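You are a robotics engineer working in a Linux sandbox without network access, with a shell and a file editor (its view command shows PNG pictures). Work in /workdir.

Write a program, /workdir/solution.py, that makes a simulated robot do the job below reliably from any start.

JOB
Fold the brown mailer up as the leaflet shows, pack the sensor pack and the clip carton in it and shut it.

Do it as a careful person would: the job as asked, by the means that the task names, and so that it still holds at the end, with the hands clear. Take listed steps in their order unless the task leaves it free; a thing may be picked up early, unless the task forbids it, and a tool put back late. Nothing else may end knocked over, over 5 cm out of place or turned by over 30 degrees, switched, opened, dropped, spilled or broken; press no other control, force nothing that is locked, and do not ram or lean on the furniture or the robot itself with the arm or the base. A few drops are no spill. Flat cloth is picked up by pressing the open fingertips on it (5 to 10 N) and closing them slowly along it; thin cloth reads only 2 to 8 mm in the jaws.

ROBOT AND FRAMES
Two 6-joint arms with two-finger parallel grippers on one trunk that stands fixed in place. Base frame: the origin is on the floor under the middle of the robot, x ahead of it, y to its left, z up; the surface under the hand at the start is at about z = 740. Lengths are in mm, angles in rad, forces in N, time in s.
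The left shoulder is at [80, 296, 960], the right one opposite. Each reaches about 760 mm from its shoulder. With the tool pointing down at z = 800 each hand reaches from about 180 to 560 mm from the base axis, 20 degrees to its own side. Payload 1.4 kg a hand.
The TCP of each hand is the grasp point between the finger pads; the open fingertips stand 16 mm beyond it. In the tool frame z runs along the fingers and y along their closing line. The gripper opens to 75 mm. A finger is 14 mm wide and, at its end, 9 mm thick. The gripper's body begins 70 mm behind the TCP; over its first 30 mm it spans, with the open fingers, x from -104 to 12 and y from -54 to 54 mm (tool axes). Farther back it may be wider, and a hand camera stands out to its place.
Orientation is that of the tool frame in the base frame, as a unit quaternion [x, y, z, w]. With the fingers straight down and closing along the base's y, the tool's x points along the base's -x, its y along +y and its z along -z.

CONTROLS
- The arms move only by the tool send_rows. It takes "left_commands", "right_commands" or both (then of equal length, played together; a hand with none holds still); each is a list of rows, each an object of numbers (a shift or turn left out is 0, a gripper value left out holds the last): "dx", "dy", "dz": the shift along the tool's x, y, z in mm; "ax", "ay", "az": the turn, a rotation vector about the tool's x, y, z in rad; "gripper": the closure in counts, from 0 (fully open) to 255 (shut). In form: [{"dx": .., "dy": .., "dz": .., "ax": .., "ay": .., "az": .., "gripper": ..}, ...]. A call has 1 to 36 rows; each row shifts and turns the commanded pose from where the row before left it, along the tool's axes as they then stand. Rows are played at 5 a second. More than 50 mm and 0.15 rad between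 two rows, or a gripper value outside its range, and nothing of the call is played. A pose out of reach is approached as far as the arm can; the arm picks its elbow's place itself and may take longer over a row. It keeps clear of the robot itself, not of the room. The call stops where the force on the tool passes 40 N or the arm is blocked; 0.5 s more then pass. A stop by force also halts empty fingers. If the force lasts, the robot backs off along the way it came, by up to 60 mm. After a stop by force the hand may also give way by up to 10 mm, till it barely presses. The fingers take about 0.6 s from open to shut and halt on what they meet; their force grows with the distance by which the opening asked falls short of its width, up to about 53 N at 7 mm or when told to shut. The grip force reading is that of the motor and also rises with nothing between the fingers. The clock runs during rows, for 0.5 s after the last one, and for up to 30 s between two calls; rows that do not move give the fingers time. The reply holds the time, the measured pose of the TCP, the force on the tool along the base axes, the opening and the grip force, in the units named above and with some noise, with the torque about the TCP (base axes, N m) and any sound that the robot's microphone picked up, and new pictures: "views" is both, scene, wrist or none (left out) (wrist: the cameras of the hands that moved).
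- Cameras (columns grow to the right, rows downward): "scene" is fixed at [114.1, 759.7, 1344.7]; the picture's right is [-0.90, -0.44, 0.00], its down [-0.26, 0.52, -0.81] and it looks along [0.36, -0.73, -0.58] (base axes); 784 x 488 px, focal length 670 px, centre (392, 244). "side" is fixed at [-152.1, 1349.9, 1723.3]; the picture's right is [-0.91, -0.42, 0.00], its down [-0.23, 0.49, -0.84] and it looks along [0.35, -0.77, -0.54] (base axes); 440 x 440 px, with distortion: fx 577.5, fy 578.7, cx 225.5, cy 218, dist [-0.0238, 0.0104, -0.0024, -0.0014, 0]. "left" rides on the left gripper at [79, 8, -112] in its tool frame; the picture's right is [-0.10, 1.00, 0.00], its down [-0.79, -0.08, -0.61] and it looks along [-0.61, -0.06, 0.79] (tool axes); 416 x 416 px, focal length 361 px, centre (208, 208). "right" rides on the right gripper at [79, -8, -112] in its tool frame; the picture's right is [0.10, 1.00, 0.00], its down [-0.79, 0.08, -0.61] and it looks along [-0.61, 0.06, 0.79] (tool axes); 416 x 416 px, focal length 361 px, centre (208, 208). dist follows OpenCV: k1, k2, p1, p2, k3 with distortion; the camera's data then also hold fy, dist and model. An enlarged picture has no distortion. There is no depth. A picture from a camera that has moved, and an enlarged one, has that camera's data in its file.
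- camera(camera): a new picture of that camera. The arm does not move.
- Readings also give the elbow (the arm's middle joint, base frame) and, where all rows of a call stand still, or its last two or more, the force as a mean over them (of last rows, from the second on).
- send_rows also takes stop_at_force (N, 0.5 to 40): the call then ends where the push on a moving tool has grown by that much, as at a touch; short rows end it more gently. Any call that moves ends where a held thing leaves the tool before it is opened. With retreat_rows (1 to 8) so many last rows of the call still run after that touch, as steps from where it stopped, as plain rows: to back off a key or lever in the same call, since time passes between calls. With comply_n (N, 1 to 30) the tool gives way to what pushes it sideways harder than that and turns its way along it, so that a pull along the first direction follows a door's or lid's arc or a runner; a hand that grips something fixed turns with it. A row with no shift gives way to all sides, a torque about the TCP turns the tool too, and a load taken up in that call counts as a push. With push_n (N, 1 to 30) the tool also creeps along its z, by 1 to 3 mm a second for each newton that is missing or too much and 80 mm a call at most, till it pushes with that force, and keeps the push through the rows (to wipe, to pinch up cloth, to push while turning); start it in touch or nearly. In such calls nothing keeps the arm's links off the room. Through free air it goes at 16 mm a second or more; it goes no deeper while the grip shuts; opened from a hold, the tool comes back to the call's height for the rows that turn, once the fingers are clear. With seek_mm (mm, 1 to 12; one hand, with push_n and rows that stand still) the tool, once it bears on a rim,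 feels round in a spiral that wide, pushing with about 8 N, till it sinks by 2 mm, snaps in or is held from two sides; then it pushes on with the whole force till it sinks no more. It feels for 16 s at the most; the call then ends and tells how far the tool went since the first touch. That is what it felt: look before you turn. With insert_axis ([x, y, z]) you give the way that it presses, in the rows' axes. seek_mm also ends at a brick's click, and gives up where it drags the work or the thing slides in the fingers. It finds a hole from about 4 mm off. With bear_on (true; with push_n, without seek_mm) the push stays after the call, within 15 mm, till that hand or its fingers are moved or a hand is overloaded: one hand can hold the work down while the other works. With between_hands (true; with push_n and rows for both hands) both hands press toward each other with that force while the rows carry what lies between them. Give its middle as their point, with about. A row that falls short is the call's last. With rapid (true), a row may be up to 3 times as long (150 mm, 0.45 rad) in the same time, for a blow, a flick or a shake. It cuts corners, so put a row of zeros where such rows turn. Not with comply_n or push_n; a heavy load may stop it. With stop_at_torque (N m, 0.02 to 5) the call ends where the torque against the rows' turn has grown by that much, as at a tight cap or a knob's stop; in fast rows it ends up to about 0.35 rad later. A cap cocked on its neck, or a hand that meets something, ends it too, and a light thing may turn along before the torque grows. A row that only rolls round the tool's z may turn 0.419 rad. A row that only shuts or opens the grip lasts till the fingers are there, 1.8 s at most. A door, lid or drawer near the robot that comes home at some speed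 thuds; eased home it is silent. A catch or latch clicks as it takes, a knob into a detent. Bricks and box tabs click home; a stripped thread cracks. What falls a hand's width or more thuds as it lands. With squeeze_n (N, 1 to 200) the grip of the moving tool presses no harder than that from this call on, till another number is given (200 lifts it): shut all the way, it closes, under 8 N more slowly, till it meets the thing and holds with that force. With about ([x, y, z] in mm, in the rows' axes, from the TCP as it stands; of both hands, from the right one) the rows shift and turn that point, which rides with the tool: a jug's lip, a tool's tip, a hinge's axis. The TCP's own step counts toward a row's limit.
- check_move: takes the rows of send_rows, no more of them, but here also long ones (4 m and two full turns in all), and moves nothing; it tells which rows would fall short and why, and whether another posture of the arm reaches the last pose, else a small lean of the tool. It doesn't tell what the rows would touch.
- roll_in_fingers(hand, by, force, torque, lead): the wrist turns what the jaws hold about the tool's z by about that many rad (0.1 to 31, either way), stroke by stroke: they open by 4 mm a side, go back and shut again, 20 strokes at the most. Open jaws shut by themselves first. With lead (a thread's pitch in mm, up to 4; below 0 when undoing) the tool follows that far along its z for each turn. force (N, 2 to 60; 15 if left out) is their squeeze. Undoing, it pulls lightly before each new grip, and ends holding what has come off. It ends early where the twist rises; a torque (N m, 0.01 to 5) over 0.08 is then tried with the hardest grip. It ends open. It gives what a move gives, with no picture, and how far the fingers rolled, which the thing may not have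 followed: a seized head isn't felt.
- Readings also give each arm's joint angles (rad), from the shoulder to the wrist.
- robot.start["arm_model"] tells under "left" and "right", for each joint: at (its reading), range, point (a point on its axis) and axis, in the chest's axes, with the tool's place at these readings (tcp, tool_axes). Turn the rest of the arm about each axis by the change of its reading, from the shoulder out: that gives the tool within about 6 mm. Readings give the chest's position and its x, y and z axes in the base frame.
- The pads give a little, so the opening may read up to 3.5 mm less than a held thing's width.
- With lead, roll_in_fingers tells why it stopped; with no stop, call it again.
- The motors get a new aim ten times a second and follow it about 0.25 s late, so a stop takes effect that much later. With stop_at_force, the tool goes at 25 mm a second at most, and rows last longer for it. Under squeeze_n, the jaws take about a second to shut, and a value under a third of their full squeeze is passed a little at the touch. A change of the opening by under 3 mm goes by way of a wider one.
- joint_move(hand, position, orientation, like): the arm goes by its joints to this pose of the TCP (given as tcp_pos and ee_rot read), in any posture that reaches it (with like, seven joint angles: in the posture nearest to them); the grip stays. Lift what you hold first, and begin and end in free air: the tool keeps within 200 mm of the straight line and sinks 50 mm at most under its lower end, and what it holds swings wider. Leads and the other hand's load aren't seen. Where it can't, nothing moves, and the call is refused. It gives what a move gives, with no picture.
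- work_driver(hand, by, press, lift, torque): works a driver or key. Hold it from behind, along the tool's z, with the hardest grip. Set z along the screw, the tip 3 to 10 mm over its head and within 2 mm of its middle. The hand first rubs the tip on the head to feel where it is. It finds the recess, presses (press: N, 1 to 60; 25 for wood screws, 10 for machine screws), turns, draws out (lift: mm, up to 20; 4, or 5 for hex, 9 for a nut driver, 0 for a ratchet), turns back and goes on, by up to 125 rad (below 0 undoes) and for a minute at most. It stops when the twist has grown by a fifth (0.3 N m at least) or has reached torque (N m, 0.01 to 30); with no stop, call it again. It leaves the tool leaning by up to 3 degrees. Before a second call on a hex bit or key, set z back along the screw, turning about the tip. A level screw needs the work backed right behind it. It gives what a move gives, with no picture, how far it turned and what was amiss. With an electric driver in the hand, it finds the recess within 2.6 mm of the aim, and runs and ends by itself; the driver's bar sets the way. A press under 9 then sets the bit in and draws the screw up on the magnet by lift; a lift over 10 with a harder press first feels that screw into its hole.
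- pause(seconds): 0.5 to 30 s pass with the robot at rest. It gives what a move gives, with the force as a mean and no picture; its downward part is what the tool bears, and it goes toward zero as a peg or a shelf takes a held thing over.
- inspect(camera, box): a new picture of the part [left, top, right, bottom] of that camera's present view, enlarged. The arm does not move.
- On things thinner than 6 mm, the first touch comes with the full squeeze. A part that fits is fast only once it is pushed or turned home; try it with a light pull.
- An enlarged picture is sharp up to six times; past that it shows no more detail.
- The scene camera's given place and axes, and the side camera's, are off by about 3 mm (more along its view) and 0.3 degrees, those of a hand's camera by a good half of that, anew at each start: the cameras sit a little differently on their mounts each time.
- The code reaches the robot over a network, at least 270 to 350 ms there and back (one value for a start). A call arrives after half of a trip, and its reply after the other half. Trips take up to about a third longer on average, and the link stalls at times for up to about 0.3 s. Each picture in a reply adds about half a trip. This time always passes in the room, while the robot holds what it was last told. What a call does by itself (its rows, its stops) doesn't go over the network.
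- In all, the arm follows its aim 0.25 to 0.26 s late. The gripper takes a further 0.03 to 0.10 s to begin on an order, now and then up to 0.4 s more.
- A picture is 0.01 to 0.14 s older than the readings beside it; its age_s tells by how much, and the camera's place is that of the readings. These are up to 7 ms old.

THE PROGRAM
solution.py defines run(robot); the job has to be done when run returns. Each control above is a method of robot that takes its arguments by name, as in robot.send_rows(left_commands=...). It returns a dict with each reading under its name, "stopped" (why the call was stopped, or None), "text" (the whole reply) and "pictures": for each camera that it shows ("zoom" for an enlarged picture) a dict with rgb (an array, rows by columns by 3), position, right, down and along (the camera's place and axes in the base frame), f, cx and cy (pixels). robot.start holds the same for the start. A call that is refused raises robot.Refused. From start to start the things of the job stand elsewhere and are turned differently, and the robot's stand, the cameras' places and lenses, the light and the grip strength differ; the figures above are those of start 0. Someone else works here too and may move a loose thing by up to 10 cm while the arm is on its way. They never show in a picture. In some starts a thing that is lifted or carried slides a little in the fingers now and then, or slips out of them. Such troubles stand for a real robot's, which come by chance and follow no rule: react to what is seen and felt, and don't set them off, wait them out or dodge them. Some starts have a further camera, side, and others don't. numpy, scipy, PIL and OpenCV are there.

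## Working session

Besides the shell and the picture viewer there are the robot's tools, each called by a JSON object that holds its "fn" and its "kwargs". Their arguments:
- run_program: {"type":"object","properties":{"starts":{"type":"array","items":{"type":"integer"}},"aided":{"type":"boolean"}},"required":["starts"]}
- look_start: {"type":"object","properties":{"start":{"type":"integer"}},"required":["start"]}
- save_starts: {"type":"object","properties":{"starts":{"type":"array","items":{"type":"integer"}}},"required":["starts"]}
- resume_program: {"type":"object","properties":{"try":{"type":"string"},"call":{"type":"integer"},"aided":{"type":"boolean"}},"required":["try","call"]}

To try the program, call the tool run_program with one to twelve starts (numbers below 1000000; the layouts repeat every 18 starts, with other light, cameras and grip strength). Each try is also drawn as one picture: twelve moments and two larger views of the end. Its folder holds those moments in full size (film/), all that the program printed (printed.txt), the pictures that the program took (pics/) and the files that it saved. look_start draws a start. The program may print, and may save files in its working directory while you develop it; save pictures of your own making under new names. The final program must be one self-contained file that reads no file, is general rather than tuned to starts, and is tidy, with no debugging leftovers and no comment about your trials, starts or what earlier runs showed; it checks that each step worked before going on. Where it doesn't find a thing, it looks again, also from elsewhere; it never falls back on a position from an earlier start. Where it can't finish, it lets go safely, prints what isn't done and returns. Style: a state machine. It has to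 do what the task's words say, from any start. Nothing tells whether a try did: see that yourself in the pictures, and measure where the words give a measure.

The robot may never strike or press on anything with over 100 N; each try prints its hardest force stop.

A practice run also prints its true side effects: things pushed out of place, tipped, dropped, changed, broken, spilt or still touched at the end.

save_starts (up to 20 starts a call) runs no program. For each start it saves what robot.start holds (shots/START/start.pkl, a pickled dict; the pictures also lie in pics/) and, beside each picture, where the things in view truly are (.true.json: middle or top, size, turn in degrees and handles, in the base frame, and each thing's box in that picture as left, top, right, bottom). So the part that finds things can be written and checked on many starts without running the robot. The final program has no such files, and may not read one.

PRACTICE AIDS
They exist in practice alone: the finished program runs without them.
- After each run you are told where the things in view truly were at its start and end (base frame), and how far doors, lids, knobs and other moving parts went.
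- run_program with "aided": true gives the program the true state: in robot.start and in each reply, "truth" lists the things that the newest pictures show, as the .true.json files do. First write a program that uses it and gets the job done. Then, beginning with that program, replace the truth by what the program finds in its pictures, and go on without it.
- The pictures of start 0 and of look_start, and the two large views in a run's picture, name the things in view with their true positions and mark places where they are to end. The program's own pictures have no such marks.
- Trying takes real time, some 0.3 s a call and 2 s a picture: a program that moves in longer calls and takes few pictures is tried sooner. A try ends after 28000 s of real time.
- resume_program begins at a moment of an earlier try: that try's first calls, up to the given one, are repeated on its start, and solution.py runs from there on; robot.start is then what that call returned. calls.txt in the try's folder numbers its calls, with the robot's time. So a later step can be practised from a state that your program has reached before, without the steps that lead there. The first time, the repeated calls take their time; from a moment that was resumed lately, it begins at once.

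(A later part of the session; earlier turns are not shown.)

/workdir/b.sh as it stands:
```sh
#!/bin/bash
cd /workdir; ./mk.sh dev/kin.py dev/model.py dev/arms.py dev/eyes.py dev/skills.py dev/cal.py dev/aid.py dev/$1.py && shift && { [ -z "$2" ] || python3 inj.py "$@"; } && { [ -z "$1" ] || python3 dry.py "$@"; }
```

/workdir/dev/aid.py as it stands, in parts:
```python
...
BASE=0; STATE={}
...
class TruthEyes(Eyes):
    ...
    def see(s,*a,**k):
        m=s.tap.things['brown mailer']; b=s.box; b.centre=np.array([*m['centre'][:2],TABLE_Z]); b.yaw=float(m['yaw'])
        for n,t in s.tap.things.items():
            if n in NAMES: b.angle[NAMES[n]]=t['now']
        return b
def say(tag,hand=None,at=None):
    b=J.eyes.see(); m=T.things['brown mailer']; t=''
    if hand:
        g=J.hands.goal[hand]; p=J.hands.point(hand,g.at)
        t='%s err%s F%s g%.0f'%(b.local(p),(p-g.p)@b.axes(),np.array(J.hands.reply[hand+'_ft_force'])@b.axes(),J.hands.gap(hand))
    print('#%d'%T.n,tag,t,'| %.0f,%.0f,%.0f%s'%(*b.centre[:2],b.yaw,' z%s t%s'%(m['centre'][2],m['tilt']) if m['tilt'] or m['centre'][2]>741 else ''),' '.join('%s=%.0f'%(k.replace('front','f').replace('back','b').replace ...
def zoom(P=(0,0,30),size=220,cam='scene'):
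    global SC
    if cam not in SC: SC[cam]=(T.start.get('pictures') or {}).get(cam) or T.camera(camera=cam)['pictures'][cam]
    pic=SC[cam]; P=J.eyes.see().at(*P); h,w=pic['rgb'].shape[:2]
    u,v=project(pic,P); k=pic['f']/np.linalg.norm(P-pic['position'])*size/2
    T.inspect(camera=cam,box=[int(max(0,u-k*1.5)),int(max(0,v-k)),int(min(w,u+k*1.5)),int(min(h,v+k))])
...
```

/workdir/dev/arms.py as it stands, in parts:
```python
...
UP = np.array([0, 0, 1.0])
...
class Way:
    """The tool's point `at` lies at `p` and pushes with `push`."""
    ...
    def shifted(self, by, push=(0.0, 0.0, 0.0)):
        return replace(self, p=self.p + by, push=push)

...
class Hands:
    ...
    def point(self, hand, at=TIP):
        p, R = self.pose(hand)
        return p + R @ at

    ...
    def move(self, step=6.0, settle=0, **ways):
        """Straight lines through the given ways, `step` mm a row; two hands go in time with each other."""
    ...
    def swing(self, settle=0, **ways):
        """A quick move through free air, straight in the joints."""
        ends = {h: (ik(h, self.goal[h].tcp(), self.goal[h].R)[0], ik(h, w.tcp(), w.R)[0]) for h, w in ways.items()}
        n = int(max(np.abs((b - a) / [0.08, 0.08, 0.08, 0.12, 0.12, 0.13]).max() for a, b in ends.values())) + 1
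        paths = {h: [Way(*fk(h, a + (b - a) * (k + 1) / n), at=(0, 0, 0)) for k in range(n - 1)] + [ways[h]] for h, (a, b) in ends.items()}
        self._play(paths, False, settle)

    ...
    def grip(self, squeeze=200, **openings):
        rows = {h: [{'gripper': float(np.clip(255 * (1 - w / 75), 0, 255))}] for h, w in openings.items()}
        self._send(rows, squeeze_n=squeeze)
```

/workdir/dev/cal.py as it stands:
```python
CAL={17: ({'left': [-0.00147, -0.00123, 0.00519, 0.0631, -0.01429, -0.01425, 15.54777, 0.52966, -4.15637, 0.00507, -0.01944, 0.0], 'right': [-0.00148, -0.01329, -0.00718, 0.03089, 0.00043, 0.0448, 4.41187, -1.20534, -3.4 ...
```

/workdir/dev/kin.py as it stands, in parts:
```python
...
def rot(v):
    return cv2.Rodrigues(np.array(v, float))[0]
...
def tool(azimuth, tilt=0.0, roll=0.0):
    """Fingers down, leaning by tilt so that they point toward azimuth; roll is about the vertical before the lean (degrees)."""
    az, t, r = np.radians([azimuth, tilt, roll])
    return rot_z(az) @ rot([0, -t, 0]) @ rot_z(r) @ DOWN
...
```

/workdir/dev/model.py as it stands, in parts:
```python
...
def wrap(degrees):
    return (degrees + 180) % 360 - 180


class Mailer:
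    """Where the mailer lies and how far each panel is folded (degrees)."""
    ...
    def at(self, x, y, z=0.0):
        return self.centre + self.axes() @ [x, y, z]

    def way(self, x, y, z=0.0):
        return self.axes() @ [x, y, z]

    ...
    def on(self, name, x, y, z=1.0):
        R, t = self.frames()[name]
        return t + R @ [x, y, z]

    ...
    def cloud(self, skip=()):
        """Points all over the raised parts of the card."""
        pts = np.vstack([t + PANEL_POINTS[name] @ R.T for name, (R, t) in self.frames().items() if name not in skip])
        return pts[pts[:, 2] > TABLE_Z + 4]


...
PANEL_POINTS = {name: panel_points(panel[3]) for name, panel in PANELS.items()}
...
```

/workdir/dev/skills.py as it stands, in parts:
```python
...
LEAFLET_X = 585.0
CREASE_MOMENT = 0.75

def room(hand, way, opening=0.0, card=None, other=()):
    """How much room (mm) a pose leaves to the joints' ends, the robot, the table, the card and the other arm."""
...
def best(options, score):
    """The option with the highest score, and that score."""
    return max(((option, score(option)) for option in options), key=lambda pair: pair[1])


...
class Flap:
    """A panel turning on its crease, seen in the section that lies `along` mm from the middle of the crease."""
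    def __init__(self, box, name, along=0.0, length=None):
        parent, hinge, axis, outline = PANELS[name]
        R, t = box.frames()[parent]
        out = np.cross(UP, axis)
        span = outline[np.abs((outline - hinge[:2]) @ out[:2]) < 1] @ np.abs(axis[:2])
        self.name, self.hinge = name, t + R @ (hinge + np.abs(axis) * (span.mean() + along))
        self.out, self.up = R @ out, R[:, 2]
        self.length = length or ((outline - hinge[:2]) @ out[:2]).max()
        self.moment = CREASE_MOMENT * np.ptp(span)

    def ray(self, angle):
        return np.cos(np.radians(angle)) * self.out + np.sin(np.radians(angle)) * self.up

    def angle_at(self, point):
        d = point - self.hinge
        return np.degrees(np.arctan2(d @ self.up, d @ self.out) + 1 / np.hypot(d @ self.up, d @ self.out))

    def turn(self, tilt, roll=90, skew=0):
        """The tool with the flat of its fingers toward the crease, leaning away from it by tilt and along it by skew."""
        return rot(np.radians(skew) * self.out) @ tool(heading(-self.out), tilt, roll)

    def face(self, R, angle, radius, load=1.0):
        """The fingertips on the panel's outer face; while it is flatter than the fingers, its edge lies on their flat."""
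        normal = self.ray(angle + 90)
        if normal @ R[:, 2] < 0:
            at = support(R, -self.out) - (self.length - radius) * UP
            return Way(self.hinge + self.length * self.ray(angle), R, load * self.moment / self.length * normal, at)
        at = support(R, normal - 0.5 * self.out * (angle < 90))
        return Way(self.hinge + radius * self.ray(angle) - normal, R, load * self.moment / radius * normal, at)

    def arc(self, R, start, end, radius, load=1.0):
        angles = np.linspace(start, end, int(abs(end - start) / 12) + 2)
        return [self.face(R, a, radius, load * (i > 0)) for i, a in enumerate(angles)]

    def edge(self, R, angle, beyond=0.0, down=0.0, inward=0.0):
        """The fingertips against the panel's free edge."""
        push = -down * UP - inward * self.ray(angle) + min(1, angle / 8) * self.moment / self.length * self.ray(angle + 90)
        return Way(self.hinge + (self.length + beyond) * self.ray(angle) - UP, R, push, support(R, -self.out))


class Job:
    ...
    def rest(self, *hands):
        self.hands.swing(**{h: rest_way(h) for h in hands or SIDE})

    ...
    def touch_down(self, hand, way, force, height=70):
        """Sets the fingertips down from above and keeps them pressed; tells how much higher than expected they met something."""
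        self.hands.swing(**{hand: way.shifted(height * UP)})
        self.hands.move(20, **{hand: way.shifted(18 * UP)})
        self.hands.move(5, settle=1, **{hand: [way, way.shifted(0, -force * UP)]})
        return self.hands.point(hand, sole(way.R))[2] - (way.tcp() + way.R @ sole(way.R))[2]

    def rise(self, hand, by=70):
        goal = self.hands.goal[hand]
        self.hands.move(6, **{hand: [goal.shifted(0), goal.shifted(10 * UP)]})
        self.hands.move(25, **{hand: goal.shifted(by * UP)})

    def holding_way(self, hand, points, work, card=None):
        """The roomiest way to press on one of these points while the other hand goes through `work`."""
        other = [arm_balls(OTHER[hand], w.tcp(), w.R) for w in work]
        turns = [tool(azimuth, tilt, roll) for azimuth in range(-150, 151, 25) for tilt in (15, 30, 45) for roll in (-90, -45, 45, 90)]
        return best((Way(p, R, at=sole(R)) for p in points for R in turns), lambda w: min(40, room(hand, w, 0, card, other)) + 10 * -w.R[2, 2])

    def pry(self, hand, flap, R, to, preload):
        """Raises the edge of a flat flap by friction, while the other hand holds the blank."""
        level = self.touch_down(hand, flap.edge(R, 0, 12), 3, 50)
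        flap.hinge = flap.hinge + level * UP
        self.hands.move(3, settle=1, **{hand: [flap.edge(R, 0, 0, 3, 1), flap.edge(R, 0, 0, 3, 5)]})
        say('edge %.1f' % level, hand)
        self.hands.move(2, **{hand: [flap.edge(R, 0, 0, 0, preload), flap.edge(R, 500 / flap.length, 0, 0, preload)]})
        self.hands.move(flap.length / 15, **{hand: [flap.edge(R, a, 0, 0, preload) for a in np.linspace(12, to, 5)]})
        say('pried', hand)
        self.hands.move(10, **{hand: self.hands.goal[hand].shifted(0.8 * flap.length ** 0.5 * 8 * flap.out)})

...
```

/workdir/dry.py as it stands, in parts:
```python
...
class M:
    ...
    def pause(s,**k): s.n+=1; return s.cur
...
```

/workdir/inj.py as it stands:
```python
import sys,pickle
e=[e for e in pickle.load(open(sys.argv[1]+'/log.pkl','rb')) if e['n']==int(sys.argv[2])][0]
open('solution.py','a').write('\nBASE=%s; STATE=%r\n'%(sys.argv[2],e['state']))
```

{"fn": "resume_program", "kwargs": {"try": "runs/027_start17", "call": 39, "aided": true}}

```text
start 17: the program ran to its end; ended at 129 s after 19 calls; force stops 0; side effects: sb box is still touched; picture: runs/029_start17/film.png
truly, at the start (base frame, mm): brown mailer middle [387.0, 68.0, 741.0], turned -149.0 degrees; sensor pack middle [382.0, 270.0, 748.0], turned -12.0 degrees; brown mailer inside top [389.0, 65.0, 742.0], turned -149.0 degrees; clip carton middle [284.0, -147.0, 748.0], turned -23.0 degrees; brown mailer front wall middle [344.0, 138.0, 741.0], turned to 0.0 degrees (shut 90.0, open 0.0); brown mailer right inner wall middle [236.0, -24.0, 741.0], turned to 0.0 degrees (shut 90.0, open 0.0); brown mailer right wall top middle [262.0, -8.0, 741.0], turned to 0.0 degrees (shut 90.0, open 0.0); brown mailer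 right front ear middle [254.0, 82.0, 741.0], turned to -0.0 degrees (shut 90.0, open 0.0); brown mailer right back ear middle [338.0, -56.0, 741.0], turned to 0.0 degrees (shut 90.0, open 0.0); brown mailer right outer wall middle [289.0, 8.0, 741.0], turned to -0.0 degrees (shut 90.0, open 0.0); brown mailer left front ear middle [436.0, 193.0, 741.0], turned to -0.0 degrees (shut 90.0, open 0.0); brown mailer right lid wing middle [389.0, -125.0, 741.0], turned to 0.0 degrees (shut 90.0, open 0.0); brown mailer back wall middle [430.0, -2.0, 741.0], turned to -0.0 degrees (shut 90.0, open 0.0); brown mailer left outer wall middle [485.0, 128.0, 741.0], turned to -0.0 degrees (shut 90.0, open 0.0); brown mailer lid middle [472.0, -72.0, 741.0], turned to -0.0 degrees (shut 90.0, open 0.0); brown mailer left wall top middle [512.0, 144.0, 741.0], turned to 0.0 degrees (shut 90.0, open 0.0)
truly, at the end (base frame, mm): brown mailer middle [403.0, 32.0, 741.0], turned -179.0 degrees; sensor pack middle [310.0, 270.0, 748.0], turned -12.0 degrees; brown mailer inside top [404.0, 28.0, 742.0], turned -179.0 degrees; clip carton middle [238.0, -151.0, 748.0], turned -7.0 degrees; brown mailer left outer wall middle [518.0, 34.0, 741.0], turned to 0.0 degrees (shut 90.0, open 0.0); brown mailer left front ear middle [509.0, 96.0, 767.0], turned to -10.5 degrees (shut 90.0, open 0.0); brown mailer front wall middle [403.0, 90.0, 769.0], turned to 80.3 degrees (shut 90.0, open 0.0); brown mailer left wall top middle [550.0, 34.0, 741.0], turned to -0.0 degrees (shut 90.0, open 0.0); brown mailer left back ear middle [511.0, -47.0, 742.0], turned to 0.1 degrees (shut 90.0, open 0.0); brown mailer back wall middle [405.0, -51.0, 742.0], turned to 1.6 degrees (shut 90.0, open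 0.0); brown mailer left inner wall middle [581.0, 34.0, 741.0], turned to -0.0 degrees (shut 90.0, open 0.0); brown mailer tuck flap middle [407.0, -210.0, 754.0], turned to 0.5 degrees (shut 90.0, open 0.0); brown mailer left lid wing middle [505.0, -132.0, 747.0], turned to 0.4 degrees (shut 90.0, open 0.0); brown mailer lid middle [406.0, -132.0, 747.0], turned to 3.4 degrees (shut 90.0, open 0.0); brown mailer right outer wall middle [288.0, 30.0, 741.0], turned to 0.1 degrees (shut 90.0, open 0.0); brown mailer right front ear middle [296.0, 93.0, 767.0], turned to -10.5 degrees (shut 90.0, open 0.0)
truly, parts that move: brown mailer front wall turns from 90 (shut) to 0 (open) degrees: 0 at the start, 0 to 80.4 on the way, 80.3 at the end; brown mailer right inner wall turns from 90 (shut) to 0 (open) degrees: 0 at the start, 0 to 0 on the way, 0 at the end; brown mailer right wall top turns from 90 (shut) to 0 (open) degrees: 0 at the start, 0 to 0 on the way, 0 at the end; brown mailer right front ear turns from 90 (shut) to 0 (open) degrees: -0 at the start, -10.5 to -0 on the way, -10.5 at the end; brown mailer right back ear turns from 90 (shut) to 0 (open) degrees: 0 at the start, 0 to 0.2 on the way, 0.2 at the end; brown mailer right outer wall turns from 90 (shut) to 0 (open) degrees: -0 at the start, -0 to 0.1 on the way, 0.1 at the end; brown mailer left front ear turns from 90 (shut) to 0 (open) degrees: -0 at the start, -10.5 to -0 on the way, -10.5 at the end; brown mailer right lid wing turns from 90 (shut) to 0 (open) degrees: 0 at the start, 0 to 0.5 on the way, 0.5 at the end
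-90  38.19405622886419 [ 0.1 -0.2 -1. ] [-60.   5.   2.]
#44 hold [-57.2   1.4  -0.3] err[ 2.8 -3.6 -2.3] F[-1.2  0.3 10.4] g0 | 403,32,-179 f=80 feR=-10 feL=-10
#47 0.2621781810375978 [ 33.  281.    0.3] err[3.  0.7 0.3] F[ 0.7 -0.   6. ] g0 | 403,32,-179 f=80 feR=-10 feL=-10
#48 a [ 33.6 276.7   0.1] err[ 3.6  8.4 -0.2] F[1.8 3.2 2.9] g0 | 403,32,-179 f=80 feR=-10 feL=-10
#49 b [ 33.7 269.1   0.2] err[ 3.7  0.8 -0. ] F[-0.3  4.2  3.4] g0 | 403,32,-179 f=80 feR=-10 feL=-10
#50 c [ 33.9 267.4   0. ] err[ 3.9 -0.9 -0.2] F[1.5 3.5 0.7] g0 | 403,32,-179 f=80 feR=-10 feL=-10
#51 1 [ 33.8 267.3   3.3] err[ 3.8 -1.  -0.7] F[ 0.6  2.4 -1.1] g0 | 403,32,-179 f=80 feR=-10 feL=-10
#52 2 [ 33.9 267.2   8.1] err[ 3.9 -1.   0.3] F[ 0.3  2.1 -1. ] g0 | 403,32,-179 f=80 feR=-10 feL=-10
#53 4 [ 34.1 267.   15.1] err[ 4.1 -0.8 -0.1] F[ 0.5  2.3 -0.5] g0 | 403,32,-179 f=80 b=2 lid=2 feR=-10 feL=-10
#54 8 [ 33.9 265.2  29.7] err[ 3.9 -1.  -0.5] F[ 0.6  1.8 -0.8] g0 | 403,32,-179 f=80 b=4 lid=5 feR=-10 feL=-10
#55 15 [ 34.  259.2  55.7] err[ 4.  -1.8 -0.1] F[0.9 2.  0.2] g0 | 403,32,-179 f=80 b=8 lid=9 tuck=3 feR=-10 feL=-10
#56 25 [ 34.4 245.9  90.4] err[ 4.4 -2.3 -0.6] F[ 0.6  2.1 -1.2] g0 | 403,32,-179 f=80 b=14 lid=14 tuck=4 feR=-10 feL=-10
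#57 35 [ 34.5 226.2 120.7] err[ 4.5 -3.2 -2.8] F[1.1 2.1 0.7] g0 | 403,32,-179 f=80 b=18 lid=21 tuck=5 feR=-10 feL=-10
#58 rel  | 403,32,-179 f=80 b=2 lid=3 feR=-10 feL=-10
```

```bash
cd /workdir
python3 - <<'E'
s=open('dev/skills.py').read()
s=s.replace("CREASE_MOMENT = 0.75","CREASE_STIFFNESS = 0.0135")
s=s.replace("        self.moment = CREASE_MOMENT * np.ptp(span)\n","""        self.stiffness, self.rest = CREASE_STIFFNESS * np.ptp(span), box.angle[name]

    def moment(self, angle):
        return self.stiffness * np.clip(angle - self.rest, 0, 0.45 * angle + 4)
""")
s=s.replace("load * self.moment / self.length * normal","load * self.moment(angle) / self.length * normal")
s=s.replace("def face(self, R, angle, radius, load=1.0):","def face(self, R, angle, radius, load=1.0, bite=0.0):")
s=s.replace("load * self.moment / radius * normal, at)","load * self.moment(angle) / radius * (normal - bite * self.ray(angle)), at)")
s=s.replace("def arc(self, R, start, end, radius, load=1.0):","def arc(self, R, start, end, radius, load=1.0, bite=0.0):")
s=s.replace("[self.face(R, a, radius, load * (i > 0)) for i, a in enumerate(angles)]","[self.face(R, a, radius, load, bite) for a in angles]")
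s=s.replace("min(1, angle / 8) * self.moment / self.length","self.moment(angle) / self.length")
s=s.replace("[flap.edge(R, 0, 0, 3, 1), flap.edge(R, 0, 0, 3, 5)]","[flap.edge(R, 0, 0, 3, 3), flap.edge(R, 0, 0, 3, 5.5)]")
s=s.replace("[flap.edge(R, 0, 0, 0, preload), flap","[flap.edge(R, 0, 0, 0, preload + 0.5), flap")
open('dev/skills.py','w').write(s)
E
cat > dev/x4.py <<'E'
START=17
def exp():
    H=J.hands; H.grip(left=0,right=0); J.rest()
    b=J.eyes.see(); Y,X='left','right'
    g=Flap(b,'front',-25); Rg=g.turn(45,90)
    hold,sh=J.holding_way(X,[b.at(x,y,2) for y in (10,20) for x in (-60,0,60)],g.arc(Rg,60,120,44),b.cloud()); print(sh)
    J.touch_down(X,hold,7)
    w=g.face(Rg,g.rest,44,0); H.swing(left=w.shifted(40*g.out+40*UP)); H.move(12,left=w.shifted(8*g.out))
    H.move(5,settle=1,left=g.arc(Rg,g.rest,120,44,1,0.5)); say(120,Y)
    J.rise(X); J.rest(X); say('free',Y)
    H.move(4,settle=1,left=g.arc(Rg,130,155,44,1,0.3)); say(155,Y)
    w=g.face(Rg,155,44); w.push=w.push-5*UP
    H.move(4,settle=2,left=w); say(g.angle_at(H.point(Y,w.at)),Y)
    b=J.eyes.see(); f=Flap(b,'back',25,214.8); roll=-90
    J.pry(X,f,f.turn(-8,roll),45,3); say('rel')
    R=f.turn(45,roll); b=J.eyes.see(); a=f.angle_at(b.on('tuck',0,268.3)); w=f.face(R,a,182,0); print(a)
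    H.move(15,right=w.shifted(40*f.out+15*UP)); H.move(6,right=w.shifted(10*f.out))
    H.move(10,settle=1,right=f.arc(R,a,64,182)); say('64',X); zoom((0,50,80),350)
    H.move(8,settle=1,right=[f.face(R,64,r,1,0.7) for r in (150,110,80,60,46)]); say('slid',X)
    H.move(5,settle=1,right=f.arc(R,70,118,46,1,0.5)); say('118',X); zoom((0,0,80),350)
    H.move(6,left=g.arc(Rg,150,80,44,0)); H.move(10,left=H.goal[Y].shifted(40*g.out+10*UP)); say('free',X)
E
./b.sh x4 runs/027_start17 39
```

```text
dry ok
```

{"fn": "resume_program", "kwargs": {"try": "runs/027_start17", "call": 39, "aided": true}}

```text
start 17: the program ran to its end; ended at 168 s after 30 calls; force stops 0; side effects: sb box lid is still touched; picture: runs/030_start17/film.png
truly, at the start (base frame, mm): brown mailer middle [387.0, 68.0, 741.0], turned -149.0 degrees; sensor pack middle [382.0, 270.0, 748.0], turned -12.0 degrees; brown mailer inside top [389.0, 65.0, 742.0], turned -149.0 degrees; clip carton middle [284.0, -147.0, 748.0], turned -23.0 degrees; brown mailer front wall middle [344.0, 138.0, 741.0], turned to 0.0 degrees (shut 90.0, open 0.0); brown mailer right inner wall middle [236.0, -24.0, 741.0], turned to 0.0 degrees (shut 90.0, open 0.0); brown mailer right wall top middle [262.0, -8.0, 741.0], turned to 0.0 degrees (shut 90.0, open 0.0); brown mailer right front ear middle [254.0, 82.0, 741.0], turned to -0.0 degrees (shut 90.0, open 0.0); brown mailer right back ear middle [338.0, -56.0, 741.0], turned to 0.0 degrees (shut 90.0, open 0.0); brown mailer right outer wall middle [289.0, 8.0, 741.0], turned to -0.0 degrees (shut 90.0, open 0.0); brown mailer left front ear middle [436.0, 193.0, 741.0], turned to -0.0 degrees (shut 90.0, open 0.0); brown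 mailer right lid wing middle [389.0, -125.0, 741.0], turned to 0.0 degrees (shut 90.0, open 0.0); brown mailer back wall middle [430.0, -2.0, 741.0], turned to -0.0 degrees (shut 90.0, open 0.0); brown mailer left outer wall middle [485.0, 128.0, 741.0], turned to -0.0 degrees (shut 90.0, open 0.0); brown mailer lid middle [472.0, -72.0, 741.0], turned to -0.0 degrees (shut 90.0, open 0.0); brown mailer left wall top middle [512.0, 144.0, 741.0], turned to 0.0 degrees (shut 90.0, open 0.0)
truly, at the end (base frame, mm): brown mailer middle [404.0, 36.0, 741.0], turned 176.0 degrees; sensor pack middle [310.0, 270.0, 748.0], turned -12.0 degrees; brown mailer inside top [403.0, 32.0, 742.0], turned 176.0 degrees; clip carton middle [235.0, -151.0, 748.0], turned -5.0 degrees; brown mailer lid middle [399.0, -24.0, 773.0], turned to 146.2 degrees (shut 90.0, open 0.0); brown mailer back wall middle [398.0, -45.0, 748.0], turned to 13.7 degrees (shut 90.0, open 0.0); brown mailer front wall middle [408.0, 90.0, 770.0], turned to 88.6 degrees (shut 90.0, open 0.0); brown mailer right lid wing middle [300.0, -16.0, 775.0], turned to -5.1 degrees (shut 90.0, open 0.0); brown mailer tuck flap middle [405.0, 49.0, 800.0], turned to -1.4 degrees (shut 90.0, open 0.0); brown mailer right back ear middle [291.0, -36.0, 748.0], turned to 0.2 degrees (shut 90.0, open 0.0); brown mailer left front ear middle [514.0, 87.0, 768.0], turned to -10.6 degrees (shut 90.0, open 0.0); brown mailer left lid wing middle [498.0, -31.0, 775.0], turned to -5.2 degrees (shut 90.0, open 0.0); brown mailer right outer wall middle [289.0, 45.0, 741.0], turned to 0.0 degrees (shut 90.0, open 0.0); brown mailer left back ear middle [504.0, -51.0, 747.0], turned to 0.1 degrees (shut 90.0, open 0.0);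 brown mailer right front ear middle [302.0, 102.0, 768.0], turned to -10.6 degrees (shut 90.0, open 0.0); brown mailer right wall top middle [258.0, 47.0, 741.0], turned to 0.0 degrees (shut 90.0, open 0.0)
truly, parts that move: brown mailer front wall turns from 90 (shut) to 0 (open) degrees: 0 at the start, 0 to 149.1 on the way, 88.6 at the end; brown mailer right inner wall turns from 90 (shut) to 0 (open) degrees: 0 at the start, 0 to 0 on the way, 0 at the end; brown mailer right wall top turns from 90 (shut) to 0 (open) degrees: 0 at the start, 0 to 0 on the way, 0 at the end; brown mailer right front ear turns from 90 (shut) to 0 (open) degrees: -0 at the start, -20.1 to -0 on the way, -10.6 at the end; brown mailer right back ear turns from 90 (shut) to 0 (open) degrees: 0 at the start, 0 to 0.2 on the way, 0.2 at the end; brown mailer right outer wall turns from 90 (shut) to 0 (open) degrees: -0 at the start, -0 to 0.1 on the way, 0 at the end; brown mailer left front ear turns from 90 (shut) to 0 (open) degrees: -0 at the start, -20.1 to -0 on the way, -10.6 at the end; brown mailer right lid wing turns from 90 (shut) to 0 (open) degrees: 0 at the start, -5.1 to 0.6 on the way, -5.1 at the end
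49.65925826289068
#47 120 [-20.5 -34.3  39.8] err[ 4.5 -1.9  0.2] F[ 1.4 -1.1  0.6] g0 | 403,32,-179 f=115 feR=-10 feL=-10
#50 free [-19.6 -35.2  39.6] err[ 4.4 -1.8  0. ] F[ 1.7 -0.8  2. ] g0 | 404,31,-179 f=115 feR=-10 feL=-10
#51 155 [-20.1 -31.9  16.4] err[ 3.7 -7.4 -4.1] F[ 2.  -2.6  2. ] g0 | 404,22,180 f=143 feR=-10 feL=-10
#52 158.57797941766847 [-20.6 -30.7  15.1] err[ 3.1 -6.3 -5.4] F[-0.7 -0.8  6. ] g0 | 404,22,180 f=146 feR=-13 feL=-13
#56 edge 0.1 [ 29.7 267.    0.3] err[ 4.7 -1.3  0.2] F[1.6 5.6 2.5] g0 | 404,22,180 f=147 feR=-16 feL=-16
#58 pried [ 23.2 194.9 148.4] err[ -1.8 -10.5  -3.6] F[ 2.   1.2 -1.4] g0 | 404,22,180 f=148 b=2 lid=4 feR=-17 feL=-17
#59 rel  | 404,22,180 f=148 b=2 lid=4 feR=-17 feL=-17
5.06010996903796
#62 64 [ 24.2 140.1 161.2] err[ 1.5  3.5 -3.1] F[-0.3  1.1 -2.2] g0 | 404,24,179 f=149 b=28 lid=46 tuck=2 feR=-20 feL=-20
#65 slid [27.5 72.1 48.5] err[ 3.8 -4.9  6.5] F[0.1 1.  2.4] g0 | 404,24,179 f=149 b=4 lid=129 feR=-20 feL=-20
#66 118 [27.4 53.9 41.2] err[ 3.  18.6 -1. ] F[0.7 9.4 8.4] g0 | 404,24,179 f=149 b=19 lid=147 tuck=-8 feR=-20 wR=-4 feL=-20 wL=-4
#69 free [28.9 56.3 42. ] err[ 7.2  7.9 -0.2] F[1.7 3.5 3.3] g0 | 404,36,176 f=89 b=14 lid=146 feR=-11 wR=-5 feL=-11 wL=-5
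```

```bash
cd /workdir
cat > dev/x6.py <<'E'
START=17
def exp():
    H=J.hands; H.grip(left=0,right=0); J.rest()
    b=J.eyes.see(); Y,X='left','right'
    def hand_on(m,beta,lean,x,roll,push=(0,0,0)):
        c=m.at(x,53.5-107*np.cos(np.radians(beta)),1+107*np.sin(np.radians(beta)))
        return Way(c,rot(np.radians(-lean)*m.way(1,0))@tool(m.yaw+roll),push,(0,0,48))
    g=Mailer((390,110),165)
    sched=[(0,0),(30,0),(60,0),(85,0),(110,8),(135,16),(157,22)]
    (x,roll),sc=best(product((-35,35),(0,180)),lambda o:min(room(Y,hand_on(m,be,le,*o)) for m,be,le in [(b,0,0)]+[(g,*s) for s in sched])); print(x,roll,sc)
    H.grip(left=45); H.swing(left=hand_on(b,0,0,x,roll).shifted(70*UP)); H.move(12,settle=1,left=hand_on(b,0,0,x,roll)); H.grip(30,left=0); say('pinched',Y)
    path=[hand_on(Mailer(b.centre+u*(g.centre-b.centre),b.yaw+u*wrap(g.yaw-b.yaw)),0,0,x,roll).shifted(3*UP) for u in np.linspace(0,1,5)]
    H.move(12,settle=2,left=path+[hand_on(g,0,0,x,roll)]); say('carried',Y)
    if type(T.r).__name__!='M': 
        g=J.eyes.see()
    work=[hand_on(g,be,le,x,roll) for be,le in sched[:4]]
    hold,sh=J.holding_way(X,[g.at(u,y,2) for y in (80,) for u in (-40,0,40)],work,np.array([g.at(u,53.5,z) for u in range(-200,201,10) for z in range(5,110,10)])); print(sh,hold.R[:,2])
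    J.touch_down(X,hold,10); say('hold',X)
    def push(be):
        n=g.way(0,np.sin(np.radians(be)),np.cos(np.radians(be)))
        return 2.25*(0.45*be+4+min(be*.6,40))/107*n-np.interp(be,(40,85,120,157),(0,4,3,1))*UP
    def arc(a0,a1): return [hand_on(g,be,np.interp(be,*zip(*sched)),x,roll,push(be)) for be in np.linspace(a0,a1,int(abs(a1-a0)/10)+2)]
    H.move(8,settle=1,left=arc(0,45)); say(45,Y)
    H.move(8,settle=1,left=arc(45,90)); say(90,Y)
    J.rise(X,15); H.move(20,right=H.goal[X].shifted(g.way(0,120,30))); J.rest(X); say('free',Y)
    H.move(6,settle=1,left=arc(90,125)); say(125,Y)
    H.move(6,settle=1,left=arc(125,157)); say(157,Y); zoom((0,80,40),350)
    T.pause(seconds=10); say('held',Y)
    H.move(8,settle=1,left=[w.shifted(0,-1*UP) for w in arc(157,90)]); say(90,Y)
    H.move(8,settle=1,left=[w.shifted(0,-1*UP) for w in arc(90,0)]); say(0,Y)
    H.grip(left=30); J.rise(Y); H.grip(left=0); J.rest(); say('end'); zoom((0,0,80),350)
E
./b.sh x6 runs/027_start17 39
```

```text
dry ok
```

{"fn": "resume_program", "kwargs": {"try": "runs/027_start17", "call": 39, "aided": true}}

```text
start 17: the program ran to its end; ended at 161 s after 22 calls; force stops 0; side effects: sb box front is still touched; sb box right front ear is still touched; picture: runs/031_start17/film.png
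truly, at the start (base frame, mm): brown mailer middle [387.0, 68.0, 741.0], turned -149.0 degrees; sensor pack middle [382.0, 270.0, 748.0], turned -12.0 degrees; brown mailer inside top [389.0, 65.0, 742.0], turned -149.0 degrees; clip carton middle [284.0, -147.0, 748.0], turned -23.0 degrees; brown mailer front wall middle [344.0, 138.0, 741.0], turned to 0.0 degrees (shut 90.0, open 0.0); brown mailer right inner wall middle [236.0, -24.0, 741.0], turned to 0.0 degrees (shut 90.0, open 0.0); brown mailer right wall top middle [262.0, -8.0, 741.0], turned to 0.0 degrees (shut 90.0, open 0.0); brown mailer right front ear middle [254.0, 82.0, 741.0], turned to -0.0 degrees (shut 90.0, open 0.0); brown mailer right back ear middle [338.0, -56.0, 741.0], turned to 0.0 degrees (shut 90.0, open 0.0); brown mailer right outer wall middle [289.0, 8.0, 741.0], turned to -0.0 degrees (shut 90.0, open 0.0); brown mailer left front ear middle [436.0, 193.0, 741.0], turned to -0.0 degrees (shut 90.0, open 0.0); brown mailer right lid wing middle [389.0, -125.0, 741.0], turned to 0.0 degrees (shut 90.0, open 0.0); brown mailer back wall middle [430.0, -2.0, 741.0], turned to -0.0 degrees (shut 90.0, open 0.0); brown mailer left outer wall middle [485.0, 128.0, 741.0], turned to -0.0 degrees (shut 90.0, open 0.0); brown mailer lid middle [472.0, -72.0, 741.0], turned to -0.0 degrees (shut 90.0, open 0.0); brown mailer left wall top middle [512.0, 144.0, 741.0], turned to 0.0 degrees (shut 90.0, open 0.0)
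truly, at the end (base frame, mm): brown mailer middle [293.0, -60.0, 776.0], turned 164.0 degrees; sensor pack middle [310.0, 270.0, 748.0], turned -12.0 degrees; brown mailer inside top [294.0, -56.0, 777.0], turned 164.0 degrees; clip carton middle [155.0, -154.0, 748.0], turned -1.0 degrees; brown mailer front wall middle [277.0, -117.0, 785.0], turned to -91.9 degrees (shut 90.0, open 0.0); brown mailer right front ear middle [176.0, -85.0, 778.0], turned to -10.6 degrees (shut 90.0, open 0.0); brown mailer lid middle [286.0, -94.0, 747.0], turned to 55.5 degrees (shut 90.0, open 0.0); brown mailer tuck flap middle [265.0, -170.0, 747.0], turned to 0.9 degrees (shut 90.0, open 0.0); brown mailer right lid wing middle [190.0, -69.0, 741.0], turned to 4.0 degrees (shut 90.0, open 0.0); brown mailer right outer wall middle [183.0, -30.0, 769.0], turned to -0.9 degrees (shut 90.0, open 0.0); brown mailer back wall middle [303.0, -28.0, 771.0], turned to 144.4 degrees (shut 90.0, open 0.0); brown mailer right back ear middle [201.0, 4.0, 763.0], turned to -6.3 degrees (shut 90.0, open 0.0); brown mailer right wall top middle [153.0, -22.0, 767.0], turned to -1.1 degrees (shut 90.0, open 0.0); brown mailer left front ear middle [380.0, -141.0, 793.0], turned to -10.4 degrees (shut 90.0, open 0.0); brown mailer left lid wing middle [381.0, -122.0, 754.0], turned to 0.2 degrees (shut 90.0, open 0.0); brown mailer right inner wall middle [123.0, -14.0, 766.0], turned to -1.2 degrees (shut 90.0, open 0.0)
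truly, parts that move: brown mailer front wall turns from 90 (shut) to 0 (open) degrees: 0 at the start, -92.4 to 89.8 on the way, -91.9 at the end; brown mailer right inner wall turns from 90 (shut) to 0 (open) degrees: 0 at the start, -3.2 to 0 on the way, -1.2 at the end; brown mailer right wall top turns from 90 (shut) to 0 (open) degrees: 0 at the start, -3.6 to 0 on the way, -1.1 at the end; brown mailer right front ear turns from 90 (shut) to 0 (open) degrees: -0 at the start, -10.6 to -0 on the way, -10.6 at the end; brown mailer right back ear turns from 90 (shut) to 0 (open) degrees: 0 at the start, -6.3 to 0.9 on the way, -6.3 at the end; brown mailer right outer wall turns from 90 (shut) to 0 (open) degrees: -0 at the start, -7 to 0.6 on the way, -0.9 at the end; brown mailer left front ear turns from 90 (shut) to 0 (open) degrees: -0 at the start, -10.5 to -0 on the way, -10.4 at the end; brown mailer right lid wing turns from 90 (shut) to 0 (open) degrees: 0 at the start, 0 to 5.1 on the way, 4 at the end
35 180 -116.33758346107294
#45 pinched [ 39.2 -53.4  -0.2] err[ 4.2 -0.9 -1.2] F[-0.6 -0.4  1.2] g1 | 403,33,-179 f=90 feR=-10 feL=-10
#46 carried [ 39.7 -53.6   2.7] err[ 4.2 -2.3  1.7] F[0.8 0.5 0. ] g1 | 391,112,165 z743.0 t1 f=88 feR=-10 feL=-10
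47.071067811865476 [ 0.5  0.5 -0.7]
#49 hold [-37.3  81.7   1.7] err[ 3.6  1.9 -0.3] F[ 0.9 -0.7  9.1] g0 | 390,112,165 z743.0 t2 f=88 b=2 feR=-10 feL=-10
#50 45 [ 40.1 -36.1  76.1] err[ 4.1  1.3 -0.6] F[ 1.1 -0.7 -2.5] g1 | 387,97,165 z779.0 t46 f=44 b=46 feR=-10 feL=-10
#51 90 [ 40.3   8.6 105.8] err[ 5.8 -0.3 -2.2] F[ 2.5 -2.4  1.4] g1 | 375,54,165 z794.0 t98 f=-6 b=98 feR=-10 feL=-10
#55 free [ 40.3   9.2 105.8] err[ 5.8  0.4 -2.2] F[ 1.4 -1.6  1.6] g1 | 375,54,165 z794.0 t98 f=-6 b=98 feR=-10 feL=-10
#56 125 [41.5 39.5 79.7] err[-0.1  4.8 -9. ] F[ 1.3 -2.5  0.8] g1 | 361,-26,164 z783.0 t134 f=-32 b=132 lid=2 feR=-10 oR=-7 tR=-4 iR=-3 feL=-10
#57 157 [39.5 54.3 19.7] err[ 37.3 -39.9 -23.1] F[ 1.6 -1.2  1.1] g1 | 312,-72,165 z780.0 t162 f=-92 b=145 lid=51 feR=-10 beR=-6 wR=5 feL=-10
#60 held [39.5 54.3 19.7] err[ 37.3 -39.9 -23.1] F[ 1.6 -1.2  1.1] g1 | 312,-72,165 z780.0 t162 f=-92 b=145 lid=51 feR=-10 beR=-6 wR=5 feL=-10
  >> left hand out of reach, approached as far as the arm can: row 5 (row 5: joint 4 at its end (1 is at the shoulder); short by 6.0 mm and 0.017 rad)
#61 SNAG the arm was stopped: a pose was out of reach  | 293,-60,164 z776.0 t159 f=-92 b=144 lid=56 feR=-11 beR=-6 wR=4 feL=-10
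```

```bash
cd /workdir && cat > dev/x7.py <<'E'
START=17
def exp():
    H=J.hands; Y,X='left','right'
    def hand_on(m,beta,lean,x,roll,push=(0,0,0)):
        c=m.at(x,53.5-107*np.cos(np.radians(beta)),1+107*np.sin(np.radians(beta)))
        return Way(c,rot(np.radians(-lean)*m.way(1,0))@tool(m.yaw+roll),push,(0,0,48))
    g=Mailer((391,112),165); x,roll=35,180
    sched=[(0,0),(30,0),(60,0),(85,0),(110,8),(135,16),(157,22)]
    def push(be):
        n=g.way(0,np.sin(np.radians(be)),np.cos(np.radians(be)))
        return 2.25*(0.45*be+4+min(be*.6,40))/107*n-np.interp(be,(40,85,120,157),(0,4,3,1))*UP
    def arc(a0,a1): return [hand_on(g,be,np.interp(be,*zip(*sched)),x,roll,push(be)) for be in np.linspace(a0,a1,int(abs(a1-a0)/10)+2)]
    for hold in (0,10,30,90):
        H.move(8,settle=1,left=arc(40,120) if hold else arc(90,120)); say('top',Y)
        for i in range(0,hold,30): T.pause(seconds=min(hold,30))
        H.move(8,settle=3,left=[w.shifted(0,-1*UP) for w in arc(120,30)]); say(hold,Y)
E
./b.sh x7 runs/031_start17 55
```

```text
dry ok
```

{"fn": "resume_program", "kwargs": {"try": "runs/031_start17", "call": 55, "aided": true}}

```text
start 17: the program ran to its end; ended at 326 s after 13 calls; force stops 0; side effects: sb box front is still touched; picture: runs/032_start17/film.png
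truly, at the start (base frame, mm): brown mailer middle [387.0, 68.0, 741.0], turned -149.0 degrees; sensor pack middle [382.0, 270.0, 748.0], turned -12.0 degrees; brown mailer inside top [389.0, 65.0, 742.0], turned -149.0 degrees; clip carton middle [284.0, -147.0, 748.0], turned -23.0 degrees; brown mailer front wall middle [344.0, 138.0, 741.0], turned to 0.0 degrees (shut 90.0, open 0.0); brown mailer right inner wall middle [236.0, -24.0, 741.0], turned to 0.0 degrees (shut 90.0, open 0.0); brown mailer right wall top middle [262.0, -8.0, 741.0], turned to 0.0 degrees (shut 90.0, open 0.0); brown mailer right front ear middle [254.0, 82.0, 741.0], turned to -0.0 degrees (shut 90.0, open 0.0); brown mailer right back ear middle [338.0, -56.0, 741.0], turned to 0.0 degrees (shut 90.0, open 0.0); brown mailer right outer wall middle [289.0, 8.0, 741.0], turned to -0.0 degrees (shut 90.0, open 0.0); brown mailer left front ear middle [436.0, 193.0, 741.0], turned to -0.0 degrees (shut 90.0, open 0.0); brown mailer right lid wing middle [389.0, -125.0, 741.0], turned to 0.0 degrees (shut 90.0, open 0.0); brown mailer back wall middle [430.0, -2.0, 741.0], turned to -0.0 degrees (shut 90.0, open 0.0); brown mailer left outer wall middle [485.0, 128.0, 741.0], turned to -0.0 degrees (shut 90.0, open 0.0); brown mailer lid middle [472.0, -72.0, 741.0], turned to -0.0 degrees (shut 90.0, open 0.0); brown mailer left wall top middle [512.0, 144.0, 741.0], turned to 0.0 degrees (shut 90.0, open 0.0)
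truly, at the end (base frame, mm): brown mailer middle [392.0, 109.0, 769.0], turned 165.0 degrees; sensor pack middle [310.0, 270.0, 748.0], turned -12.0 degrees; brown mailer inside top [391.0, 105.0, 767.0], turned 165.0 degrees; clip carton middle [222.0, -147.0, 748.0], turned 8.0 degrees; brown mailer front wall middle [403.0, 153.0, 825.0], turned to 58.8 degrees (shut 90.0, open 0.0); brown mailer right front ear middle [302.0, 185.0, 823.0], turned to -10.2 degrees (shut 90.0, open 0.0); brown mailer right outer wall middle [281.0, 139.0, 769.0], turned to 0.9 degrees (shut 90.0, open 0.0); brown mailer right wall top middle [250.0, 146.0, 769.0], turned to 0.0 degrees (shut 90.0, open 0.0); brown mailer left front ear middle [507.0, 130.0, 824.0], turned to -10.2 degrees (shut 90.0, open 0.0); brown mailer back wall middle [373.0, 40.0, 756.0], turned to 61.2 degrees (shut 90.0, open 0.0); brown mailer right back ear middle [270.0, 70.0, 755.0], turned to 0.4 degrees (shut 90.0, open 0.0); brown mailer right inner wall middle [220.0, 154.0, 769.0], turned to 0.0 degrees (shut 90.0, open 0.0); brown mailer left outer wall middle [503.0, 79.0, 769.0], turned to 0.3 degrees (shut 90.0, open 0.0); brown mailer lid middle [355.0, -27.0, 797.0], turned to 0.0 degrees (shut 90.0, open 0.0); brown mailer left wall top middle [533.0, 71.0, 769.0], turned to -0.2 degrees (shut 90.0, open 0.0); brown mailer right lid wing middle [259.0, -3.0, 797.0], turned to 0.5 degrees (shut 90.0, open 0.0)
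truly, parts that move: brown mailer front wall turns from 90 (shut) to 0 (open) degrees: 0 at the start, -28.1 to 89.8 on the way, 58.8 at the end; brown mailer right inner wall turns from 90 (shut) to 0 (open) degrees: 0 at the start, 0 to 0 on the way, 0 at the end; brown mailer right wall top turns from 90 (shut) to 0 (open) degrees: 0 at the start, 0 to 0 on the way, 0 at the end; brown mailer right front ear turns from 90 (shut) to 0 (open) degrees: -0 at the start, -10.5 to -0 on the way, -10.2 at the end; brown mailer right back ear turns from 90 (shut) to 0 (open) degrees: 0 at the start, 0 to 0.4 on the way, 0.4 at the end; brown mailer right outer wall turns from 90 (shut) to 0 (open) degrees: -0 at the start, -0 to 0.9 on the way, 0.9 at the end; brown mailer left front ear turns from 90 (shut) to 0 (open) degrees: -0 at the start, -10.5 to -0 on the way, -10.2 at the end; brown mailer right lid wing turns from 90 (shut) to 0 (open) degrees: 0 at the start, 0 to 0.5 on the way, 0.5 at the end
#56 top [40.1 32.7 88.2] err[ 4.1 10.4 -5.5] F[ 2.1 -1.5  0.7] g2 | 370,30,165 z785.0 t125 f=-26 b=124 feR=-10 feL=-10
#57 0 [ 39.9 -45.5  54.3] err[ 3.9 -2.5 -0.2] F[-0.2  0.1  1.4] g2 | 391,108,165 z768.0 t30 f=60 b=52 feR=-10 feL=-10
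#58 top [40.7 33.6 86.7] err[ 4. 10. -7.] F[ 1.7 -1.3  0.9] g2 | 371,31,165 z784.0 t126 f=-28 b=126 feR=-10 feL=-10
#60 10 [ 38.8 -45.4  55.6] err[ 4.3 -4.   1.1] F[ 1.1 -0.5  0.4] g2 | 390,110,165 z769.0 t31 f=59 b=61 feR=-10 feL=-10
#61 top [41.  32.6 87.7] err[ 4.4  9.  -6. ] F[ 0.5 -1.3  0.3] g2 | 371,31,165 z785.0 t126 f=-27 b=125 feR=-10 feL=-10
#63 30 [ 39.5 -45.4  54.5] err[ 3.  -4.6  0. ] F[-0.2  0.   2.2] g2 | 392,110,165 z768.0 t31 f=60 b=60 feR=-10 feL=-10
#64 top [39.9 33.3 86.3] err[ 2.1 10.4 -7.3] F[ 1.6 -0.9  1.2] g2 | 372,30,165 z784.0 t127 f=-28 b=126 feR=-10 feL=-10
#68 90 [ 39.5 -45.3  55.5] err[ 2.8 -3.5  1. ] F[0.1 0.2 1.5] g2 | 392,109,165 z769.0 t31 f=59 b=61 feR=-10 feL=-10
```

```bash
cd /workdir
cat > off.py <<'E'
import sys,numpy as np
G={'__name__':'dataclasses'}
exec(''.join(open('dev/%s.py'%n).read()+'\n' for n in ('kin','model','arms','eyes','skills')),G); globals().update({k:v for k,v in G.items() if k[0]!='_'})
np.set_printoptions(precision=1,suppress=True,linewidth=200)
E
cat > o1.py <<'E'
from off import *
def hand_on(m,beta,lean,x,roll,skew):
    c=m.at(x,53.5-107*np.cos(np.radians(beta)),1+107*np.sin(np.radians(beta)))
    W=rot(np.radians(-lean)*m.way(1,0))
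    return Way(c+W@[0,0,30],W@tool(m.yaw+roll+90,skew,-90))
res=[]
allp=np.vstack(list(PANEL_POINTS.values()))
for yaw in range(170,331,10):
  for xc in (360,380,400):
    for yc in (-100,-50,0,50,100,150):
      m=Mailer((xc,yc),yaw)
      P=np.array([m.at(*p) for p in allp[::7]]+[m.at(s*205,y) for s in (1,-1) for y in (53,145)])
      if P[:,0].max()>598 or P[-4:,0].min()<182: continue
      for x,roll,skew,lam in product((-40,40),(0,180),(-30,0,30),(10,25)):
        sc=min(room('left',hand_on(m,be,lam*max(0,be-85)/63,x,roll,skew)) for be in (148,100,50,0))
        res.append((round(sc),yaw,xc,yc,x,roll,skew,lam))
res.sort(reverse=True); seen=set()
for r in res:
    if (r[1],r[7]) not in seen: seen.add((r[1],r[7])); print(r)
E
python3 o1.py
```

```text
(no output)
```

```bash
cd /workdir && sed -i 's/for xc in (360,380,400)/for xc in range(290,411,20)/; s/>598/>602/; s/<182/<180/' o1.py && time python3 o1.py
```

```text
(84, 180, 390, 150, 40, 180, -30, 25)
(84, 180, 390, 150, 40, 180, -30, 10)
(70, 330, 350, 150, 40, 0, 30, 25)
(70, 330, 350, 150, 40, 0, 30, 10)
(70, 210, 350, 150, -40, 180, -30, 25)
(70, 210, 350, 150, -40, 180, -30, 10)
(68, 320, 310, 150, 40, 0, 0, 10)
(67, 310, 310, 100, 40, 0, 0, 10)
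(60, 300, 310, 150, 40, 0, 0, 10)
(58, 320, 350, 150, 40, 0, 30, 25)
(58, 290, 330, 150, -40, 0, 0, 10)
(58, 220, 350, 150, -40, 180, -30, 25)
(58, 220, 350, 150, -40, 180, -30, 10)
(54, 280, 330, 150, -40, 0, 0, 10)
(54, 260, 310, 150, -40, 180, 0, 10)
(50, 240, 290, 150, -40, 180, 0, 10)
(49, 310, 350, 150, 40, 0, 30, 25)
(49, 230, 350, 150, -40, 180, -30, 25)
(49, 230, 350, 150, -40, 180, -30, 10)
(48, 270, 330, 150, -40, 180, 0, 10)
(46, 250, 310, 150, -40, 180, 0, 10)
(44, 300, 350, 150, 40, 0, 30, 25)
(25, 240, 330, 150, -40, 180, -30, 25)
(24, 290, 330, 150, 40, 0, 30, 25)
(24, 280, 330, 150, 40, 0, 30, 25)
(24, 260, 330, 100, -40, 180, -30, 25)
(24, 250, 330, 150, -40, 180, -30, 25)
(17, 270, 330, 150, 40, 0, 30, 25)
real	0m21.909s
user	0m21.987s
sys	0m0.121s
```

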